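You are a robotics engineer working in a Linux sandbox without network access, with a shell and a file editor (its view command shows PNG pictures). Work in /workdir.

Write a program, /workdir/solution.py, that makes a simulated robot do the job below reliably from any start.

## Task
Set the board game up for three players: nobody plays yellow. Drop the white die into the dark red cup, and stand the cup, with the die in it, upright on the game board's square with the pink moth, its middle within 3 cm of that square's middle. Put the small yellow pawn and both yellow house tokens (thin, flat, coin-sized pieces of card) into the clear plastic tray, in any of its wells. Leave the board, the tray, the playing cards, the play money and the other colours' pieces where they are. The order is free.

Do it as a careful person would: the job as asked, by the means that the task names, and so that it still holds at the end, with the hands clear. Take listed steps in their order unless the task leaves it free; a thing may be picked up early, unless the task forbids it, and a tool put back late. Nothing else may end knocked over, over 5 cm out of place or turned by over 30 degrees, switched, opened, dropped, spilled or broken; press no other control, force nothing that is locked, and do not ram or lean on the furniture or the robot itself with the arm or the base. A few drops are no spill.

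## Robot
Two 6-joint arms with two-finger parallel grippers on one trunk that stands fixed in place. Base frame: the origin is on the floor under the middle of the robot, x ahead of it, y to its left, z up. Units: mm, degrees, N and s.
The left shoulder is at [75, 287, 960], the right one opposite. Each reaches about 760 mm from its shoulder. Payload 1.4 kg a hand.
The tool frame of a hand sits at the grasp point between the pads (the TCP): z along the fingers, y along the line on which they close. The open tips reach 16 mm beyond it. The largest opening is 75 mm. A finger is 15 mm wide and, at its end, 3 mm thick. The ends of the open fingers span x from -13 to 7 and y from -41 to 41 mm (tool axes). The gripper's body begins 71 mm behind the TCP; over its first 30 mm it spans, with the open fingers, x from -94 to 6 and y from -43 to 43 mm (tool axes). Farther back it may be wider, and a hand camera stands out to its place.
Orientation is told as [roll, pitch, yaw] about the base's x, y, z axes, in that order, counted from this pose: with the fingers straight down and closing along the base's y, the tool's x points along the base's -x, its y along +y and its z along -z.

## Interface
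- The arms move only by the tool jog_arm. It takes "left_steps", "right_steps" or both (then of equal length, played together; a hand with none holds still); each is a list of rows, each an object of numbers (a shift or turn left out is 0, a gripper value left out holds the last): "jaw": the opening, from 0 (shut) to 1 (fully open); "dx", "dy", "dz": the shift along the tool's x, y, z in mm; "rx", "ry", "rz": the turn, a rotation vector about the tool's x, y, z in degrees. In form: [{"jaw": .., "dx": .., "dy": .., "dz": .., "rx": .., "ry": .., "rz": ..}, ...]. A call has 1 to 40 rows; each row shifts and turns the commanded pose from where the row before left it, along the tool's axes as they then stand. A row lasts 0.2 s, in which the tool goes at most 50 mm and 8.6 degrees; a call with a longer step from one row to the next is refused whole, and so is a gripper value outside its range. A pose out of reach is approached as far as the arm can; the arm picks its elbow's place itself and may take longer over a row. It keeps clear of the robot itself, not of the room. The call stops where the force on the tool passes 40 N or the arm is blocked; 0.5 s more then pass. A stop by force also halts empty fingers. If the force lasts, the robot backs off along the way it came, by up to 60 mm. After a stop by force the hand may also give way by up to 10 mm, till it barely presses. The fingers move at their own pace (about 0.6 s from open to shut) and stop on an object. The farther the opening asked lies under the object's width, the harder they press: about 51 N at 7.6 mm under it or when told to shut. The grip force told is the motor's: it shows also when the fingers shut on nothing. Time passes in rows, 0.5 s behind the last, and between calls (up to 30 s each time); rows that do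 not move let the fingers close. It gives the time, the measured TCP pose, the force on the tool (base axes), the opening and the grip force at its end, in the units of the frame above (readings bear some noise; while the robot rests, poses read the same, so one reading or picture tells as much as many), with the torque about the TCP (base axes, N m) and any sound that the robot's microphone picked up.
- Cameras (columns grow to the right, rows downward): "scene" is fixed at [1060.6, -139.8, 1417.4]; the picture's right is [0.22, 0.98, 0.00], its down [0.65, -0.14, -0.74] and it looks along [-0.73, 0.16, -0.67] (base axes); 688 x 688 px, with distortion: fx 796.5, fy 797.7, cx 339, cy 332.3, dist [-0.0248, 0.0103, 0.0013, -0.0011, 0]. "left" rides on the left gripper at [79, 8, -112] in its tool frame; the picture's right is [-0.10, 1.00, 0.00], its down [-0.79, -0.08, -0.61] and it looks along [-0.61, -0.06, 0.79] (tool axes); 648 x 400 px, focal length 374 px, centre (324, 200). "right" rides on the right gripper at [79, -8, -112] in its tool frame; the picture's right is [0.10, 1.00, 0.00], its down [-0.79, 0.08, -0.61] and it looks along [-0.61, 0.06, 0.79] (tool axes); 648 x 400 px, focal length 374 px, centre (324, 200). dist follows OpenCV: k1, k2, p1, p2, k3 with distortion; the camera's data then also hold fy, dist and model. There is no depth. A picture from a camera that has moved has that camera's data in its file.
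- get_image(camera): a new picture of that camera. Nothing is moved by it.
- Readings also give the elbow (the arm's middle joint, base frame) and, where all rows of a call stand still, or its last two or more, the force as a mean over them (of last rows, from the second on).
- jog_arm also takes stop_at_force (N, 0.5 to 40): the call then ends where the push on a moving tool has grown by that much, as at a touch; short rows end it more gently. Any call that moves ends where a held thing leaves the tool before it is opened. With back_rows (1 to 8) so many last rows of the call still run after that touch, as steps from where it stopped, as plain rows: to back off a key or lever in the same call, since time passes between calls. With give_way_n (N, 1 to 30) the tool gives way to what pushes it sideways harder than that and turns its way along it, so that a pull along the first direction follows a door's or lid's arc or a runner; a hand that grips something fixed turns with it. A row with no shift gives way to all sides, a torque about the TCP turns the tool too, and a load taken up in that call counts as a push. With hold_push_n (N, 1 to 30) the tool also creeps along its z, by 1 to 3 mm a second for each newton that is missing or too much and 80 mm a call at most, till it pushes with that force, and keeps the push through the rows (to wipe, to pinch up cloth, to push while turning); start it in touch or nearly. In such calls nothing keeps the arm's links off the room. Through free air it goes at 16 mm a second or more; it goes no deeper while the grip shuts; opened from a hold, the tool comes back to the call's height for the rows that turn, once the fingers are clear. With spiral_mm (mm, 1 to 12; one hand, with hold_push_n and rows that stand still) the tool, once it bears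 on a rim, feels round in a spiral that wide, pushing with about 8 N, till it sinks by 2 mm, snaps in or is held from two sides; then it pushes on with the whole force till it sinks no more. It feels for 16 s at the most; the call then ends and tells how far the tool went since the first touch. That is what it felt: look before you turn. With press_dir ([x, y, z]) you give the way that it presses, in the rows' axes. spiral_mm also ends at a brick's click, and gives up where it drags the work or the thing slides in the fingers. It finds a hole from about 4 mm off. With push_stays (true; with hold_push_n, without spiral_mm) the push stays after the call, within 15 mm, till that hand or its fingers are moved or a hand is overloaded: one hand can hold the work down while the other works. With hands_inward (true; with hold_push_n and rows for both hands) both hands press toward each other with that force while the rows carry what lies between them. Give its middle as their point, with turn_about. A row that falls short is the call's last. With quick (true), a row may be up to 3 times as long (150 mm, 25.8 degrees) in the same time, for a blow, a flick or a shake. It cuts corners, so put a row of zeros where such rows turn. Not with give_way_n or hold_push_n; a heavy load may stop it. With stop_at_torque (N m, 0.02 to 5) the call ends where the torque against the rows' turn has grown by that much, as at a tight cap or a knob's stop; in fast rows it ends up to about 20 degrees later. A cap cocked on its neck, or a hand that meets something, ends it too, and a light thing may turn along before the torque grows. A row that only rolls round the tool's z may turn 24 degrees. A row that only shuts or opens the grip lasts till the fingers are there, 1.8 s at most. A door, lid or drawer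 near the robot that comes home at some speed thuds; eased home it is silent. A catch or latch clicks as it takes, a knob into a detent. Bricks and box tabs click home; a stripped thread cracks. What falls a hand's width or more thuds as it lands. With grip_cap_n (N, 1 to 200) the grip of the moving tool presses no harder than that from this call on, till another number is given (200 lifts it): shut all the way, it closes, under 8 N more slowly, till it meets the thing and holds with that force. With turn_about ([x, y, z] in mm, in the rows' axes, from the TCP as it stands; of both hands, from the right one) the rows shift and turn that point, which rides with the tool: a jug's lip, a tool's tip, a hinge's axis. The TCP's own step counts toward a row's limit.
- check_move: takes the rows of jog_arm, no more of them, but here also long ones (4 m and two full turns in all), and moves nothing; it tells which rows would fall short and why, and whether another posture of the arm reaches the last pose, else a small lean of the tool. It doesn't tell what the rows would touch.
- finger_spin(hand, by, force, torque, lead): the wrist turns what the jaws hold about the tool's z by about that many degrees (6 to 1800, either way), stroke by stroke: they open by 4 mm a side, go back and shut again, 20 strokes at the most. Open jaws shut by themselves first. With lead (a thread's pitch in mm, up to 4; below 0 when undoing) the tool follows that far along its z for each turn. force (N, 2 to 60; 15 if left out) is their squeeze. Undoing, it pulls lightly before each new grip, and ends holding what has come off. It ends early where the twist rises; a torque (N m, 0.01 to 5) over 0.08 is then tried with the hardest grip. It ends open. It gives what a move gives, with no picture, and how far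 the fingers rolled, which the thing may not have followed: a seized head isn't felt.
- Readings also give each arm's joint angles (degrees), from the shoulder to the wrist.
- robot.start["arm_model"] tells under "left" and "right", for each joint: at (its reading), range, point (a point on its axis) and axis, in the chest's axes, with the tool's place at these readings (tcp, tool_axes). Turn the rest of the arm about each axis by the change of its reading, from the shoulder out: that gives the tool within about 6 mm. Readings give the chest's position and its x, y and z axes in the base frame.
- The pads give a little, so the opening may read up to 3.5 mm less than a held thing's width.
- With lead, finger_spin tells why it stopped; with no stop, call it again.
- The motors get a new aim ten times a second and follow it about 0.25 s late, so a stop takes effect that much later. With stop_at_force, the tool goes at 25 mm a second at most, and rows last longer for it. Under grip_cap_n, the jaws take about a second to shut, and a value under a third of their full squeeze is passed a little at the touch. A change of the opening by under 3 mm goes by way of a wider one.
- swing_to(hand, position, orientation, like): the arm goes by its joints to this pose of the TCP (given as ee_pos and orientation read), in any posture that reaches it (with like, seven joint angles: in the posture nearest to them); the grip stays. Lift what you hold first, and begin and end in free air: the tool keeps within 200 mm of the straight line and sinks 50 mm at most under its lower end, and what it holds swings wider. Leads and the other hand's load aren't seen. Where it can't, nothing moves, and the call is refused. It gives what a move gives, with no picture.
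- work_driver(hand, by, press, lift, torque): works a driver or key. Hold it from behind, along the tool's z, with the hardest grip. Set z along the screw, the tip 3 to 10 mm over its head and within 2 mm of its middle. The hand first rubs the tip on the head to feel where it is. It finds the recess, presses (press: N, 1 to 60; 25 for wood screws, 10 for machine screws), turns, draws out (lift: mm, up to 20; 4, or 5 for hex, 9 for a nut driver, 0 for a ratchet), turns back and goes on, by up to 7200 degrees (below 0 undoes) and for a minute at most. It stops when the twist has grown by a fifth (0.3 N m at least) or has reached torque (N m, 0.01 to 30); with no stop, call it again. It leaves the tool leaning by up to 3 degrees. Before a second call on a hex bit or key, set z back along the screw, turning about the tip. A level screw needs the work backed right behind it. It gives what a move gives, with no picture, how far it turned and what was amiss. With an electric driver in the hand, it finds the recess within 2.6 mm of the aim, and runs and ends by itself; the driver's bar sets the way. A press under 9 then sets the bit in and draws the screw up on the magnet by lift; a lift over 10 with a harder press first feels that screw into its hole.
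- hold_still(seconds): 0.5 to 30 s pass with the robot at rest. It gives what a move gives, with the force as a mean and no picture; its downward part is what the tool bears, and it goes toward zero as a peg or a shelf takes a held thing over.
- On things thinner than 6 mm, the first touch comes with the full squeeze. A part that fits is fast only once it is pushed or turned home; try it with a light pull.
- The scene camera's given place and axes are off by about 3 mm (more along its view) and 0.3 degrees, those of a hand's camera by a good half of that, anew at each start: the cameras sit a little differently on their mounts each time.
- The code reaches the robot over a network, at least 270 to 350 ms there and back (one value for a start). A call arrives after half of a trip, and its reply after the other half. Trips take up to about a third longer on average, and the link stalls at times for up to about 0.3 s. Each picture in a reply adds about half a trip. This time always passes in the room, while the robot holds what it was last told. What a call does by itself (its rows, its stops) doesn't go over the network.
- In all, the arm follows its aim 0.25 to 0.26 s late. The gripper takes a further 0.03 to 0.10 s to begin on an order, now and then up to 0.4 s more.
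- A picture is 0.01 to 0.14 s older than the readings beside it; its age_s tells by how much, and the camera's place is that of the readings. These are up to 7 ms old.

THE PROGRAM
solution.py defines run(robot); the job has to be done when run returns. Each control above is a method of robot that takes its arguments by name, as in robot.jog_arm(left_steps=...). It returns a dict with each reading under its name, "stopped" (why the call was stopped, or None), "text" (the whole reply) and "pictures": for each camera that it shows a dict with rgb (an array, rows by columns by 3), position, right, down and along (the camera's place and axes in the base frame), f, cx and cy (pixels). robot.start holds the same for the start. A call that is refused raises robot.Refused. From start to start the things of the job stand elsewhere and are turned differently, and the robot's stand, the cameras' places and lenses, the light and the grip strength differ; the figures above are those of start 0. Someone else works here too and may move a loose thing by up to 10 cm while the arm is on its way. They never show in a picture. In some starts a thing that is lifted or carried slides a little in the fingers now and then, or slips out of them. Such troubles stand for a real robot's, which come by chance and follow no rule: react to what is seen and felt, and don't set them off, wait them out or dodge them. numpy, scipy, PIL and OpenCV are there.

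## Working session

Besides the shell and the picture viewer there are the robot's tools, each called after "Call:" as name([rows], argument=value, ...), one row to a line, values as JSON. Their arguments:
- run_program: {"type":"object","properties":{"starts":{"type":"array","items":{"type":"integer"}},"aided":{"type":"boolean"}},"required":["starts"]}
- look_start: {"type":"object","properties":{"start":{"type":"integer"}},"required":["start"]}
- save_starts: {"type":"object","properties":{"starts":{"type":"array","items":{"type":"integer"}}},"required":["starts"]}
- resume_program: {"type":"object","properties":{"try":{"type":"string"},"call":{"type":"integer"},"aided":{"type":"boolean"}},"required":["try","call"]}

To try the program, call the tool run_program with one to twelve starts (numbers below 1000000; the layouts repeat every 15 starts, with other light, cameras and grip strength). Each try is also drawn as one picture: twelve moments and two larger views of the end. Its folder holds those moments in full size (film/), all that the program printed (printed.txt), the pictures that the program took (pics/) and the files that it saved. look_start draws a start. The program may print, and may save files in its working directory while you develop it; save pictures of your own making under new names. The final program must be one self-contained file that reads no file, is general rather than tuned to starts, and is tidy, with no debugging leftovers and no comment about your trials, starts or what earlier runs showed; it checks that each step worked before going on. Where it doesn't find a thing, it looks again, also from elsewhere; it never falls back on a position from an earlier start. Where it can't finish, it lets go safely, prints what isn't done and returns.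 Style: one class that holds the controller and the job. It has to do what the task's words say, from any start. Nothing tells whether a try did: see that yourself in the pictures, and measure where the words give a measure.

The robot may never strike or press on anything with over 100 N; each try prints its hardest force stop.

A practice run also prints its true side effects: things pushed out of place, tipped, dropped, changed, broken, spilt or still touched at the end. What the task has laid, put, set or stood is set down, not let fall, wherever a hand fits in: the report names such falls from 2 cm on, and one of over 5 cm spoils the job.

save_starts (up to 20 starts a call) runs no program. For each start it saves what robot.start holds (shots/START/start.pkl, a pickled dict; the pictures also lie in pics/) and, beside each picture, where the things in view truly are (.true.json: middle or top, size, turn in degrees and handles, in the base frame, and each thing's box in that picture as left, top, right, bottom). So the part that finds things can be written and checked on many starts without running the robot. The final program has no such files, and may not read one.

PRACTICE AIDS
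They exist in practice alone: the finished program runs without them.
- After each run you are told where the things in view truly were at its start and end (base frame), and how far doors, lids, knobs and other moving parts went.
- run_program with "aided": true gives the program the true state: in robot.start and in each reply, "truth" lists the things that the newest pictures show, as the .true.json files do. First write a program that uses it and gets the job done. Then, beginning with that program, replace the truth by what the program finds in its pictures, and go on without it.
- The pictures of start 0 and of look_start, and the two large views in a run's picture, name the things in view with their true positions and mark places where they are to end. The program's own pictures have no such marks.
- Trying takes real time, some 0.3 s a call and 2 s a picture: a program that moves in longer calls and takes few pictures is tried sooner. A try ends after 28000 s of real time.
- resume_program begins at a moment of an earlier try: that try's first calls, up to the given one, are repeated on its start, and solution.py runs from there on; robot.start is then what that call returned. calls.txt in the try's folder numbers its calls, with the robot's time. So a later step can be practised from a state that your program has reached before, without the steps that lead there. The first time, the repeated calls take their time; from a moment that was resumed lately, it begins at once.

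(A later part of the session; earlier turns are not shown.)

View /workdir/v/m.png

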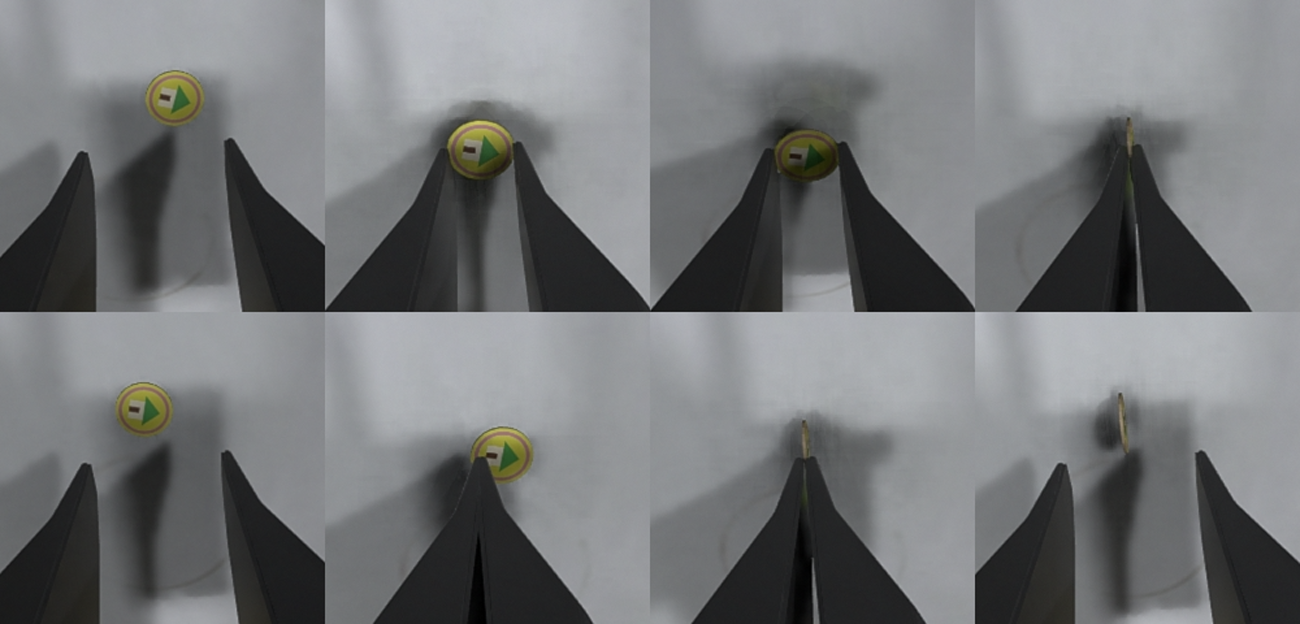

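```bash
cd /workdir && ls && cat build.sh && cat src/10_head.py src/20_vision.py
```

```text
__pycache__
a1.py
a2.py
a3.pkl
a3.py
a4.py
a5.py
a6.py
a7.py
a7b.py
a8.py
build.sh
cam.py
dev.py
lib.py
mont.py
pics
runs
shots
solution.py
src
start0
t1.py
t2.py
tr.py
v
cd /workdir; cat src/*.py > lib.py
"""Sets the board game up for three players.

The yellow pawn and the two yellow house tokens go into the clear tray, the die into the
dark red cup, and the cup onto the board's pink moth square.  Units: mm, degrees, N.
"""
from types import SimpleNamespace

import cv2
import numpy as np
from scipy import ndimage
from scipy.optimize import minimize
from scipy.spatial.transform import Rotation

HANDS = ("left", "right")
JOINTS = [0, 1, 3, 4, 5, 6]             # the readings' third joint does not exist
TOOL_DOWN = np.diag([-1.0, 1.0, -1.0])  # tool axes at zero roll, pitch and yaw
ELBOW_NEARLY_STRAIGHT = 24.0
FULL_OPENING = 75.0
TIP = 16.0                              # the fingertips' reach beyond the TCP
# Sections through a finger: tool z, least and greatest tool x, thickness.
FINGER = np.array([[TIP, -6, 6, 3], [-25, -42, 9, 11], [-40, -62, 10, 19],
                   [-48, -96, 10, 23], [-72, -96, 12, 24]])

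TABLE_Z = 740.0
WORK_AREA = (np.array([550.0, 70.0]), (290.0, 520.0))  # middle and half sizes
TOKEN_RADIUS = 10.5
DIE_SIDE = 13.0
PAWN_AXIS_HEIGHT = 5.5
CUP_HEIGHT, CUP_RIM_RADIUS, CUP_FOOT_RADIUS = 75.0, 31.5, 26.0
TRAY_HEIGHT, TRAY_HALF, TRAY_DIVIDER = 26.0, (94, 132), -30
# The floors of the tray's wells in its own axes: middle and half sizes.
WELLS = [((0, 50), (82, 70)), ((46, -80), (36, 39)), ((-46, -80), (36, 39))]
DIE_FACES = [[(0, 0)], [(-1, -1), (1, 1)], [(-1, -1), (0, 0), (1, 1)],
             [(-1, -1), (-1, 1), (1, -1), (1, 1)],
             [(-1, -1), (-1, 1), (0, 0), (1, -1), (1, 1)],
             [(-1, -1), (-1, 0), (-1, 1), (1, -1), (1, 0), (1, 1)]]


# ---------------------------------------------------------------- geometry

def turn(vector):
    """The matrix of a rotation vector given in degrees."""
    return Rotation.from_rotvec(vector, degrees=True).as_matrix()


def turn_vector(matrix):
    return Rotation.from_matrix(matrix).as_rotvec(degrees=True)


def heading(angle):
    return np.array([np.cos(np.radians(angle)), np.sin(np.radians(angle))])


def plane_turn(angle):
    """Columns: the x and y axes of a thing turned by this angle."""
    return np.column_stack([heading(angle), heading(angle + 90)])


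def at_height(xy, z):
    xy = np.asarray(xy, float)[..., :2]
    return np.concatenate([xy, np.full(xy.shape[:-1] + (1,), float(z))], -1)


def distance(a, b):
    return np.linalg.norm(np.asarray(a)[..., :2] - np.asarray(b)[..., :2], axis=-1)


def tool_axes(orientation):
    return Rotation.from_euler("xyz", orientation, degrees=True).as_matrix() @ TOOL_DOWN


def orientation_of(axes):
    return Rotation.from_matrix(axes @ TOOL_DOWN).as_euler("xyz", degrees=True)


def hand_solids(opening):
    """The gripper as convex solids, each given by its corners in tool axes."""
    def section(row, side):
        z, x0, x1, thickness = row
        return [(x, side * (opening / 2 + y), z) for x in (x0, x1) for y in (0, thickness)]

    solids = [np.array(section(a, side) + section(b, side))
              for side in (-1, 1) for a, b in zip(FINGER, FINGER[1:])]
    body = [(x, y, z) for x in (-96, 10) for y in (-45, 45) for z in (-62, -85)]
    return solids + [np.array(body, float)]

HAND_PLAY = [0.2] * 3 + [1.0] * 3       # the part of a hand's error that changes with every move
PARK = np.array([240.0, 300.0, 1000.0])


# ---------------------------------------------------------------- pictures

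def make_view(picture):
    """A camera's place and its picture as lightness, yellowness and greenness.

    The three tones are logarithmic and counted from the table's grey, so that they
    depend little on the light and on the camera.
    """
    u, _, v = np.linalg.svd(np.array([picture[k] for k in ("right", "down", "along")]).T)
    red, green, blue = np.moveaxis(np.log(picture["rgb"].astype(np.float32) + 4), -1, 0)
    light = (red + green) / 2
    tone = np.dstack([light, light - blue, green - red])
    grey = tone[(np.abs(tone[..., 1]) < 0.35) & (np.abs(tone[..., 2]) < 0.2)]
    if len(grey):
        tone -= np.median(grey[grey[:, 0] >= np.percentile(grey[:, 0], 88) - 0.4], 0)
    lens = np.array([[picture["f"], 0, picture["cx"]],
                     [0, picture.get("fy", picture["f"]), picture["cy"]], [0, 0, 1]])
    return SimpleNamespace(place=np.array(picture["position"], float), axes=u @ v, lens=lens,
                           dist=np.array(picture.get("dist", np.zeros(5)), float),
                           tone=tone, clear=np.ones(light.shape, np.uint8))


def project(view, points):
    """Pixels of points; those far outside the field of view land outside the picture."""
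    q = (np.asarray(points, float) - view.place) @ view.axes
    x, y = np.moveaxis(np.clip(q[..., :2] / np.maximum(q[..., 2:], 1), -2, 2), -1, 0)
    k1, k2, p1, p2, k3 = view.dist
    r2 = np.minimum(x * x + y * y, 1.5)
    gain = 1 + r2 * (k1 + r2 * (k2 + r2 * k3))
    bent = np.stack([x * gain + 2 * p1 * x * y + p2 * (r2 + 2 * x * x),
                     y * gain + p1 * (r2 + 2 * y * y) + 2 * p2 * x * y], -1)
    return bent * np.diag(view.lens)[:2] + view.lens[:2, 2]


def hide(view, solid, margin=3):
    """Marks the part of the picture that a convex solid covers."""
    hull = cv2.convexHull(np.round(project(view, solid)).astype(np.int32))
    cv2.fillConvexPoly(view.clear, hull, 0)
    cv2.polylines(view.clear, [hull], True, 0, 2 * margin + 1)


def sample(view, points):
    """The tones at a grid of points, and which of the points are in clear sight."""
    pixels = project(view, points).astype(np.float32)
    seen = cv2.remap(view.clear, pixels, None, cv2.INTER_NEAREST) > 0
    tone = cv2.remap(view.tone, pixels, None, cv2.INTER_LINEAR, borderMode=cv2.BORDER_REPLICATE)
    return tone, seen


def top_view(view, area, z, step, angle=0.0):
    """The picture laid onto the level plane z, over an area (middle, half sizes)."""
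    middle, half = area
    spans = [np.arange(-round(h / step), round(h / step) + 1) * step for h in half]
    local = np.stack(np.meshgrid(*spans, indexing="ij"), -1)
    xy = np.asarray(middle)[:2] + local @ plane_turn(angle).T
    tone, seen = sample(view, at_height(xy, z))
    return SimpleNamespace(xy=xy, local=local, seen=seen, step=step, light=tone[..., 0],
                           yellow=tone[..., 1], green=tone[..., 2])


def around(xy, half):
    return np.asarray(xy)[:2], (half, half)


def ring_mean(top, values, inner, outer):
    """For every point of a top view, the mean of what is seen in a ring around it."""
    n = int(np.ceil(outer / top.step))
    radius = np.hypot(*np.mgrid[-n:n + 1, -n:n + 1]) * top.step
    ring = np.clip((outer - radius) / top.step + 0.5, 0, 1)
    if inner:
        ring *= np.clip((radius - inner) / top.step + 0.5, 0, 1)
    ring = (ring / ring.sum()).astype(np.float32)
    seen = top.seen.astype(np.float32)
    share = cv2.filter2D(seen, -1, ring, borderType=cv2.BORDER_CONSTANT)
    total = cv2.filter2D(seen * values.astype(np.float32), -1, ring, borderType=cv2.BORDER_CONSTANT)
    return total / np.maximum(share, 0.05)


def peaks(score, least, spacing):
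    """Indices of the local maxima above a least score, the best first."""
    size = 2 * int(spacing) + 1
    found = np.argwhere((score > least) & (score >= ndimage.maximum_filter(score, size)))
    return sorted(map(tuple, found), key=lambda index: -score[index])


def printed(top):
    """Where the colour is neither the table's grey nor that of its yellow stripe."""
    off_colour = np.abs(top.green + 0.125 * np.maximum(top.yellow, 0)) > 0.11
    return off_colour | (top.yellow > 1.25) | (top.yellow < -0.45)


def find_tokens(view, area):
    """Middles of the yellow house tokens: a green roof in a yellow disc with an orange ring."""
    top = top_view(view, area, TABLE_Z + 1, 1.0)
    roof = ring_mean(top, top.green, 0, 4.5) - ring_mean(top, top.green, 7, 9.5)
    yellow = ring_mean(top, (top.yellow > 0.15) & (np.abs(top.green) < 0.27), 6, 9.5)
    plain = ring_mean(top, printed(top), 14, 22) < 0.25
    whole = ndimage.minimum_filter(top.seen, 15)
    found = []
    for index in peaks(roof * (yellow > 0.8) * plain * whole, 0.09, 12)[:8]:
        near = top_view(view, around(top.xy[index], 22), TABLE_Z + 1, 0.4)
        rim = ring_mean(near, near.yellow, 5.5, 10.5) - ring_mean(near, near.yellow, 10.5, 13)
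        ring = (ring_mean(near, near.green, 6, 7.5) + ring_mean(near, near.green, 9.5, 11)) / 2 \
            - ring_mean(near, near.green, 7.8, 9.2)
        score = np.where(np.hypot(*near.local.T).T < 5, np.maximum(rim, 0) + 3 * ring, -1)
        best = np.unravel_index(score.argmax(), score.shape)
        radius = distance(near.xy, near.xy[best])
        house_is_pale = np.median(near.yellow[radius < 4]) < np.median(near.yellow[np.abs(radius - 6.5) < 1])
        if score[best] > 0.2 and house_is_pale:
            found.append(SimpleNamespace(xy=near.xy[best], yaw=0.0, score=score[best] + roof[index]))
    return sorted(found, key=lambda token: -token.score)


def find_pawns(view, area):
    """Middle and lengthwise direction of the yellow pawn: a small, deep yellow, oblong blob."""
    top = top_view(view, area, TABLE_Z + PAWN_AXIS_HEIGHT, 0.7)
    deep = (top.yellow > 0.7) & (top.yellow + 4 * top.green > 0.9) & (top.green < 0.25) & top.seen
    deep = cv2.morphologyEx(deep.astype(np.uint8), cv2.MORPH_CLOSE, np.ones((3, 3)))
    deep = cv2.morphologyEx(deep, cv2.MORPH_OPEN, np.ones((3, 3)))
    count, labels, stats, middles = cv2.connectedComponentsWithStats(deep)
    clutter = ring_mean(top, printed(top), 19, 27)
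    whole = ndimage.minimum_filter(top.seen, 5)
    found = []
    for label in range(1, count):
        size = stats[label, cv2.CC_STAT_AREA] * top.step ** 2
        index = tuple(np.round(middles[label][::-1]).astype(int))
        if not 100 < size < 450 or clutter[index] > 0.25:
            continue
        blob = labels == label
        points, depth = top.xy[blob], np.median(top.yellow[blob])
        axis = np.linalg.eigh(np.cov(points.T))[1][:, 1]
        if depth > 1.05 and 17 < np.ptp(points @ axis) < 35 and whole[blob].all():
            yaw = np.degrees(np.arctan2(axis[1], axis[0]))
            found.append(SimpleNamespace(xy=points.mean(0), yaw=yaw, score=depth))
    return sorted(found, key=lambda pawn: -pawn.score)


def find_dice(view, area):
    """Middle and turn of the die: a small cluster of dark pips on white, on plain ground."""
    top = top_view(view, area, TABLE_Z + DIE_SIDE / 2, 0.7)
    lightness = np.minimum(top.light, cv2.medianBlur(top.light, 5) + 0.2)
    disc = cv2.getStructuringElement(cv2.MORPH_ELLIPSE, (9, 9))
    closed = cv2.morphologyEx(lightness, cv2.MORPH_CLOSE, disc)
    pips = np.clip(closed - lightness - 0.05, 0, 0.5) * (closed > -1.3)
    cluster = ring_mean(top, pips, 0, 8) - 3 * ring_mean(top, pips, 14, 28)
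    white = ring_mean(top, (top.yellow > 0.35) | (np.abs(top.green) > 0.15), 0, 7) < 0.3
    plain = ring_mean(top, printed(top), 14, 28) < 0.4
    whole = ndimage.minimum_filter(top.seen, 19)
    likely = peaks(cluster * white * plain * whole, 0.015, 14)[:4]
    found = [fit_die(view, top.xy[index]) for index in likely]
    return sorted((die for die in found if die.score > 0.68), key=lambda die: -die.score)


def fit_die(view, xy):
    """Matches each face of a die, at each turn, to the top view around a point."""
    step = 0.4
    top = top_view(view, around(xy, 11), TABLE_Z + DIE_SIDE, step)
    pixel = np.linalg.norm(at_height(xy, TABLE_Z) - view.place) / view.lens[0, 0]
    local = np.moveaxis(np.mgrid[-15:16, -15:16], 0, -1) * step
    inside = (np.hypot(*local.T) < 6.2).astype(np.float32)
    best = SimpleNamespace(xy=xy, yaw=0.0, score=0.0)
    for face in DIE_FACES:
        radius = 2.3 if len(face) == 1 else 1.3
        for yaw in range(0, 180 if len(face) in (2, 3, 6) else 90, 6):
            spots = 3.1 * np.array(face) @ plane_turn(yaw).T
            white = distance(local[:, :, None], spots).min(-1) > radius
            pattern = cv2.GaussianBlur(white.astype(np.float32), (0, 0), 0.6 * pixel / step)
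            match = np.nan_to_num(cv2.matchTemplate(np.exp(top.light), pattern, cv2.TM_CCOEFF_NORMED,
                                                    mask=inside), posinf=0, neginf=0)
            row, column = np.unravel_index(match.argmax(), match.shape)
            score = match[row, column] - (0.25 if len(face) == 1 else 0.1 if len(face) < 4 else 0)
            if score > best.score:
                best = SimpleNamespace(xy=top.xy[row + 15, column + 15], yaw=float(yaw), score=score)
    return best


def cup_outline(xy, foot_z=TABLE_Z):
    circle = heading(np.arange(0, 360, 10)).T
    return np.vstack([at_height(xy + CUP_RIM_RADIUS * circle, foot_z + CUP_HEIGHT),
                      at_height(xy + CUP_FOOT_RADIUS * circle, foot_z)])


def dark_red(light, yellow, green):
    return (light - green / 2 < -0.6) & (green < -0.2) & (yellow > -0.1)


def find_cups(view, area):
    """Middle of the upright dark red cup, from a fit of its outline."""
    top = top_view(view, area, TABLE_Z + CUP_HEIGHT / 2, 2.0)
    filled = ring_mean(top, dark_red(top.light, top.yellow, top.green), 0, 34) * top.seen
    index = np.unravel_index(filled.argmax(), filled.shape)
    if filled[index] < 0.5:
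        return []
    red = dark_red(*np.moveaxis(view.tone, -1, 0)) | (view.tone[..., 0] < -2.1) & (view.tone[..., 2] < -0.1)
    votes = (ndimage.binary_closing(red, np.ones((5, 5))) - 0.5) * view.clear

    def covered(xy):
        drawn = np.zeros(votes.shape, np.uint8)
        corners = np.round(project(view, cup_outline(xy)) * 16).astype(np.int32)
        return cv2.fillConvexPoly(drawn, cv2.convexHull(corners), 1, shift=4) > 0

    start = top.xy[index]
    xy = minimize(lambda xy: -votes[covered(xy)].sum(), start, method="Nelder-Mead",
                  options={"initial_simplex": start + [[0, 0], [6, 0], [0, 6]], "xatol": 0.1, "fatol": 5}).x
    inside = covered(xy) & (view.clear > 0)
    rim_seen = sample(view, cup_outline(xy)[None, :36])[1].mean()
    score = 2 * votes[inside].mean() if inside.any() else 0
    return [SimpleNamespace(xy=xy, yaw=0.0, score=score)] if score > 0.6 and rim_seen > 0.6 else []


def find_moths(view, area):
    """Middle of the pink moth's square: the largest pink figure, beside a red square."""
    top = top_view(view, area, TABLE_Z + 1, 1.0)
    pink = (top.green < -0.16) & (top.yellow < -0.02) & (top.light > -1.7) & top.seen
    red = (top.green < -0.6) & (top.yellow > 0.1) & (top.light - top.green / 2 > -0.6) & top.seen
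    beside_red = ring_mean(top, red, 26, 48) > 0.06
    score = ring_mean(top, pink, 0, 20) * beside_red * ndimage.minimum_filter(top.seen, 29)
    index = np.unravel_index(score.argmax(), score.shape)
    if score[index] < 0.2:
        return []
    xy = top.xy[pink & (distance(top.xy, top.xy[index]) < 24)].mean(0)
    return [SimpleNamespace(xy=xy, yaw=0.0, score=score[index])]


def find_trays(view, area):
    """Middle and turn of the clear tray, from the faint lines of its rim and dividers."""
    step = 1.5
    top = top_view(view, area, TABLE_Z + TRAY_HEIGHT, step / 2)
    usable = ndimage.minimum_filter(top.seen & ~printed(top) & (top.light > -0.8), 3)
    slopes = [cv2.Sobel(cv2.GaussianBlur(top.light, (0, 0), 0.8), -1, *order) / 8 for order in ((0, 1), (1, 0))]
    strength = slopes[0] ** 2 + slopes[1] ** 2 + 0.006 ** 2
    grain = np.dstack([slopes[0] ** 2 - slopes[1] ** 2, 2 * slopes[0] * slopes[1]]) * (usable / strength)[..., None]
    grain = cv2.GaussianBlur(grain, (0, 0), 1.5)[::2, ::2]
    xy = top.xy[::2, ::2]
    pivot = (np.array(grain.shape[1::-1]) - 1) / 2
    size = int(np.hypot(*grain.shape[:2]))
    wide, long, divider = (round(length / step) for length in (*TRAY_HALF, TRAY_DIVIDER))

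    def line(values, box, rows, columns):
        mean = np.clip(cv2.blur(values, box[::-1], borderType=cv2.BORDER_CONSTANT), 0.02, None)
        return np.roll(np.sqrt(mean), (-rows, -columns), (0, 1))

    best = SimpleNamespace(score=0.0)
    for yaw in np.arange(0, 180, 1.5):
        warp = cv2.getRotationMatrix2D(tuple(pivot), -yaw, 1)
        warp[:, 2] += size / 2 - pivot
        across = cv2.warpAffine(grain @ heading(2 * yaw).astype(np.float32), warp, (size, size))
        rim = sum(line(across, (1, 2 * long - 9), side * wide, 0)
                  + line(-across, (2 * wide - 9, 1), 0, side * long) for side in (-1, 1))
        for side, flip in ((1, 0), (-1, 180)):
            score = (rim + line(-across, (2 * wide - 9, 3), 0, side * divider)
                     + line(across, (3, long + divider - 9), 0, side * (divider - long) // 2)) / 6
            row, column = np.unravel_index(score.argmax(), score.shape)
            if score[row, column] > best.score:
                offset = cv2.invertAffineTransform(warp) @ [column, row, 1]
                best = SimpleNamespace(xy=xy[0, 0] + offset[::-1] * step, yaw=yaw + flip,
                                       score=score[row, column])
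    return [best] if best.score > 0.45 else []


def find_border(view, area, kind):
    """Two points on the table's near edge or on that of its yellow stripe, or None."""
    top = top_view(view, area, TABLE_Z, 0.5)
    values = top.yellow if kind == "stripe" else np.minimum(top.light, 0)
    values, plain, seen = (cv2.blur(image.astype(np.float32), (15, 1))[:, ::16]
                           for image in (values, ~printed(top), top.seen))
    rise = ndimage.gaussian_filter1d(values, 2.5, axis=0, order=1)
    mean = ndimage.uniform_filter1d(values, 20, axis=0)
    before, after = np.roll(mean, 18, 0), np.roll(mean, -18, 0)
    if kind == "stripe":
        likely = (np.abs(before) < 0.3) & (np.abs(after - 0.8) < 0.35)
    else:
        likely = (after > -0.55) & (after - before > 0.35)
    likely &= (ndimage.minimum_filter1d(seen, 25, axis=0) > 0.99) & (np.roll(plain, -12, 0) > 0.5)
    rise = np.where(likely, rise, 0)
    rows = rise.argmax(0)
    points = top.xy[:, ::16][rows, np.arange(len(rows))][rise.max(0) > 0.015]
    if len(points) < 8:
        return None
    pairs = [(a, b) for a in points[::2] for b in points[1::3] if b[1] - a[1] > 40]
    fits = [np.abs(points[:, 0] - a[0] - (points[:, 1] - a[1]) * (b[0] - a[0]) / (b[1] - a[1])) < 1.2
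            for a, b in pairs if abs(b[0] - a[0]) < 0.4 * (b[1] - a[1])]
    points = points[max(fits, key=np.sum)] if fits else points[:0]
    if len(points) < 8:
        return None
    ends = points[:, 1].mean() + points[:, 1].std() * np.array([-1, 1])
    return np.column_stack([np.polyval(np.polyfit(points[:, 1], points[:, 0], 1), ends), ends])
```

```bash
cd /workdir && cat src/30_kin.py src/40_ctrl.py && cat solution.py
```

```text
# ---------------------------------------------------------------- the arm's model

def arm_pose(model, angles):
    """TCP, tool axes, joint axes and joint places (chest frame) at six joint angles."""
    rotation, shift, axes, places = np.eye(3), np.zeros(3), [], []
    for joint, angle in zip(JOINTS, angles):
        axis, place = np.array(model["axis"][joint]), np.array(model["point"][joint])
        axes.append(rotation @ axis)
        places.append(rotation @ place + shift)
        own = cv2.Rodrigues(axis * np.radians(angle - model["at"][joint]))[0]
        shift = shift + rotation @ (place - own @ place)
        rotation = rotation @ own
    return SimpleNamespace(tcp=rotation @ model["tcp"] + shift, joint_axes=np.array(axes),
                           axes=rotation @ np.array(model["tool_axes"]).T, places=np.array(places))


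def joint_room(model, tcp, axes):
    """By how many degrees the joints stay inside their ranges at a pose; negative if out of reach."""
    low, high = np.array(model["range"])[JOINTS].T
    low[2] = ELBOW_NEARLY_STRAIGHT
    angles = np.array(model["at"])[JOINTS]
    for _ in range(25):
        pose = arm_pose(model, angles)
        miss = np.r_[tcp - pose.tcp, 200 * cv2.Rodrigues(axes @ pose.axes.T)[0].ravel()]
        if np.abs(miss).max() < 0.5:
            return min((angles - low).min(), (high - angles).min())
        jacobian = np.hstack([np.cross(pose.joint_axes, pose.tcp - pose.places), 200 * pose.joint_axes]).T
        step = np.degrees(np.linalg.solve(jacobian.T @ jacobian + 100 * np.eye(6), jacobian.T @ miss))
        angles = angles + step * min(1, 30 / np.abs(step).max())
    return -90.0


def moved(view, pivot, error):
    """The view after a turn (error[:3]) about a pivot and a shift (error[3:])."""
    rotation = turn(error[:3])
    place = pivot + rotation @ (view.place - pivot) + error[3:]
    return SimpleNamespace(**{**vars(view), "axes": rotation @ view.axes, "place": place})


# Per kind of thing: its finder, the height at which it is seen, and how well it is located
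# from half a metre away.
KINDS = {
    "token": SimpleNamespace(find=find_tokens, height=1.0, noise=0.8),
    "pawn": SimpleNamespace(find=find_pawns, height=PAWN_AXIS_HEIGHT, noise=2.0),
    "die": SimpleNamespace(find=find_dice, height=DIE_SIDE, noise=1.0),
    "cup": SimpleNamespace(find=find_cups, height=CUP_HEIGHT / 2, noise=3.0),
    "moth": SimpleNamespace(find=find_moths, height=1.0, noise=2.5),
    "tray": SimpleNamespace(find=find_trays, height=TRAY_HEIGHT, noise=3.0),
}
BORDER_NOISE = {"stripe": 0.7, "edge": 1.2}


class BoardGameSetter:
    """The controller and the job.

    The hands and the scene camera truly lie somewhat off their readings.  One Kalman
    filter holds these errors together with the places of the things and of the table's
    borders; every picture updates it, and all poses are planned as true poses.
    """

    def __init__(self, robot):
        self.robot = robot
        self.reading = robot.start
        self.models = robot.start["arm_model"]
        self.chest = np.array(robot.start["chest position"], float)
        self.command = {hand: self.read_pose(hand) for hand in HANDS}
        self.state, self.covariance = np.zeros(0), np.zeros((0, 0))
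        self.error_slots = {"scene": self.add_unknowns([0.3] * 3 + [3.5] * 3)}
        for hand in HANDS:
            self.error_slots[hand] = self.add_unknowns(
                [1.4] * 6 + [0.6] * 3 + [3, 3, 2] + [1.5] * 6 + HAND_PLAY)
        self.borders = {kind: self.add_unknowns([500, 0.2]) for kind in BORDER_NOISE}
        self.things = []

    # ------------------------------------------------------------ estimation

    def add_unknowns(self, spreads, values=0.0):
        slots = np.arange(len(spreads)) + len(self.state)
        self.state = np.pad(self.state, (0, len(spreads)))
        self.covariance = np.pad(self.covariance, (0, len(spreads)))
        self.state[slots] = values
        self.covariance[slots, slots] = np.square(spreads)
        return slots

    def surprise(self, rows, miss, noise):
        """How many standard deviations a measurement lies off its prediction."""
        spread = rows @ self.covariance @ rows.T + noise ** 2 * np.eye(len(miss))
        return np.sqrt(miss @ np.linalg.solve(spread, miss))

    def absorb(self, rows, miss, noise):
        spread = rows @ self.covariance @ rows.T + noise ** 2 * np.eye(len(miss))
        gain = self.covariance @ rows.T @ np.linalg.inv(spread)
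        self.state = self.state + gain @ miss
        self.covariance = self.covariance - gain @ spread @ gain.T

    def read_pose(self, hand):
        return (np.array(self.reading[hand + "_ee_pos"], float),
                tool_axes(self.reading[hand + "_orientation"]))

    def arm(self, hand):
        return arm_pose(self.models[hand], np.array(self.reading[hand + "_joint angles"])[JOINTS])

    def error_basis(self, camera):
        """Maps the filter's state to the present turn and shift error of a camera or hand."""
        basis = np.zeros((6, len(self.state)))
        if camera == "scene":
            basis[:, self.error_slots[camera]] = np.eye(6)
        else:
            x, y = (self.read_pose(camera)[0][:2] - [430, 0]) / 200
            joints = np.vstack([self.arm(camera).joint_axes.T, np.zeros((3, 6))])
            shift = np.eye(6)[:, 3:]
            basis[:, self.error_slots[camera]] = np.hstack([joints, np.eye(6), x * shift, y * shift, np.eye(6)])
        return basis

    def true_pose(self, hand):
        error = self.error_basis(hand) @ self.state
        tcp, axes = self.read_pose(hand)
        return tcp + error[3:], turn(error[:3]) @ axes

    def corrected(self, shot):
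        return moved(shot.view, shot.pivot, self.error_basis(shot.camera) @ self.state)

    def sighting(self, shot, ray, z):
        """Where a ray (camera axes) meets the plane z, and how that depends on the state."""
        view = self.corrected(shot)
        ray = view.axes @ ray
        point = view.place + ray * (z - view.place[2]) / ray[2]
        motion = np.hstack([np.radians(np.cross(np.eye(3), point - shot.pivot).T), np.eye(3)])
        onto_plane = np.column_stack([np.eye(2), -ray[:2] / ray[2]])
        return point[:2], onto_plane @ motion @ self.error_basis(shot.camera)

    def place_of(self, thing):
        return self.state[thing.slots].copy()

    def edge_x(self, y):
        offset, slope = self.state[self.borders["edge"]]
        return offset + slope * y

    # ------------------------------------------------------------ looking

    def shoot(self, camera):
        view = make_view(self.robot.get_image(camera=camera)["pictures"][camera])
        if camera == "scene":
            pivot = view.place
        else:
            pivot, axes = self.read_pose(camera)
            for solid in hand_solids(self.reading[camera + "_width"]):
                hide(view, solid @ axes.T + pivot)
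            play = self.error_slots[camera][-6:]
            self.state[play] = 0
            self.covariance[play] = self.covariance[:, play] = 0
            self.covariance[play, play] = np.square(HAND_PLAY)
        return SimpleNamespace(camera=camera, view=view, pivot=pivot)

    def note_borders(self, shot, area):
        for kind, slots in self.borders.items():
            view = self.corrected(shot)
            points = find_border(view, area, kind)
            for ray in [] if points is None else (at_height(points, TABLE_Z) - view.place) @ view.axes:
                (x, y), rows = self.sighting(shot, ray, TABLE_Z)
                rows = -rows[:1]
                rows[0, slots] = 1, y
                miss = np.array([x - self.state[slots] @ [1, y]])
                if self.surprise(rows, miss, BORDER_NOISE[kind]) < 4:
                    self.absorb(rows, miss, BORDER_NOISE[kind])

    def note_things(self, shot, kind, area):
        """Enters what a picture shows of one kind of thing and returns those things."""
        view = self.corrected(shot)
        z = TABLE_Z + KINDS[kind].height
        unseen = [thing for thing in self.things if thing.kind == kind]
        seen = []
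        for found in KINDS[kind].find(view, area):
            ray = (at_height(found.xy, z) - view.place) @ view.axes
            noise = KINDS[kind].noise * np.clip(np.linalg.norm(ray) / 500, 0.5, 1.2)

            def compare(thing):
                xy, rows = self.sighting(shot, ray, z)
                rows = -rows
                rows[[0, 1], thing.slots] = 1
                return rows, xy - self.place_of(thing), noise

            thing = min(unseen, key=lambda known: self.surprise(*compare(known)), default=None)
            if thing is None or self.surprise(*compare(thing)) > 3.5:
                thing = SimpleNamespace(kind=kind, slots=self.add_unknowns([200, 200], found.xy))
                self.things.append(thing)
            else:
                unseen = [other for other in unseen if other is not thing]
            self.absorb(*compare(thing))
            thing.yaw, thing.score = found.yaw, found.score
            seen.append(thing)
        return seen

    def look(self, camera, kinds, area=WORK_AREA):
        shot = self.shoot(camera)
        self.note_borders(shot, WORK_AREA)
        return {kind: self.note_things(shot, kind, area) for kind in kinds}

    # ------------------------------------------------------------ moving

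    def opening(self, hand):
        return self.reading[hand + "_width"]

    def jog(self, hand, tcp, axes, opening=None, stride=30.0, rest=0, **options):
        """Takes the commanded pose along a straight line; tells whether it got there."""
        start, now = self.command[hand]
        twist = turn_vector(now.T @ axes)
        count = int(np.ceil(max(np.linalg.norm(tcp - start) / stride, np.linalg.norm(twist) / 7, 1)))
        rows = []
        for _ in range(count):
            step = np.r_[now.T @ (tcp - start), twist] / count
            rows.append(dict(zip(("dx", "dy", "dz", "rx", "ry", "rz"), step.tolist())))
            now = now @ turn(twist / count)
        if opening is not None:
            rows[0]["jaw"] = float(np.clip(opening / FULL_OPENING, 0, 1))
        rows += [{"dx": 0.0}] * rest
        self.reading = self.robot.jog_arm(**{hand + "_steps": rows}, **options)
        arrived = not self.reading["stopped"] and not any("out of reach" in key for key in self.reading)
        self.command[hand] = (tcp, axes) if arrived else self.read_pose(hand)
        return arrived

    def go(self, hand, tcp, axes, **options):
        """A free move to a true pose; it ends some millimetres off."""
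        error = self.error_basis(hand) @ self.state
        return self.jog(hand, tcp - error[3:], turn(-error[:3]) @ axes, **options)

    def steer(self, hand, tcp, axes, **options):
        """A short move to a true pose that also makes up for the arm's present lag."""
        now, now_axes = self.true_pose(hand)
        command, command_axes = self.command[hand]
        return self.jog(hand, command + tcp - now, axes @ now_axes.T @ command_axes, **options)

    def swing(self, hand, tcp, orientation):
        self.reading = self.robot.swing_to(hand=hand, position=list(map(float, tcp)),
                                           orientation=list(map(float, orientation)))
        self.command[hand] = np.array(tcp, float), tool_axes(orientation)

    def park(self, hand):
        self.swing(hand, PARK * [1, 1 if hand == "left" else -1, 1], [0, 0, 0])
import sys; sys.path.insert(0,'/workdir')
from lib import *
import pickle
np.set_printoptions(precision=1,suppress=True,linewidth=200)
class X(BoardGameSetter):
    def show(s,h,tag):
        p,R=s.true_pose(h); B=s.error_basis(h); sd=np.sqrt(np.diag(B@s.covariance@B.T))
        print(tag,'true',p,orientation_of(R),'err',B@s.state,'sd',sd.round(1),'lag',s.read_pose(h)[0]-s.command[h][0],'w',s.opening(h),s.reading[h+'_grasp_force'],'Fz',s.reading[h+'_wrist_force'][2],s.reading['stopped'] or '')
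def run(robot):
    s=X(robot); h='left'
    s.park('left'); s.park('right')
    s.look('scene',['token','pawn','cup','moth'])
    tok=max([t for t in s.things if t.kind=='token' and t.score>.4],key=lambda t:s.place_of(t)[1])
    print([(t.kind,s.place_of(t)) for t in s.things])
    xy=s.place_of(tok); A=tool_axes([0,0,0])
    s.go(h,at_height(xy+[-20,0],900),A,rest=1); s.look(h,['token','pawn']); s.show(h,'high')
    for roll,pitch in [(0,0),(0,-3),(0,-6),(0,-10),(1.5,0),(-1.5,0),(3,0),(-3,0),(0,3)]:
        A=tool_axes([roll,pitch,0]); print('--- roll,pitch',roll,pitch)
        s.go(h,at_height(xy,830),A,opening=40,rest=1,grip_cap_n=10)
        s.go(h,at_height(xy,785),A,stride=15,rest=1)
        r=s.look(h,['token'],around(xy,60))['token']
        if not r: print('lost'); break
        xy=s.place_of(r[0]); print(xy,r[0].score)
        s.steer(h,at_height(xy,768),A,stride=6,rest=1)
        s.steer(h,at_height(xy,748),A,stride=5,rest=1); s.show(h,'down')
        s.jog(h,*s.command[h],opening=0,rest=5); print('shut',s.opening(h),s.reading[h+'_grasp_force'])
        s.go(h,at_height(xy,775),A,stride=8,rest=1); print('up',s.opening(h))
        robot.get_image(camera=h)
        if s.opening(h)>10:
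            s.go(h,at_height(xy,750),A,stride=5,rest=1)
        s.jog(h,*s.command[h],opening=40,rest=2)
```

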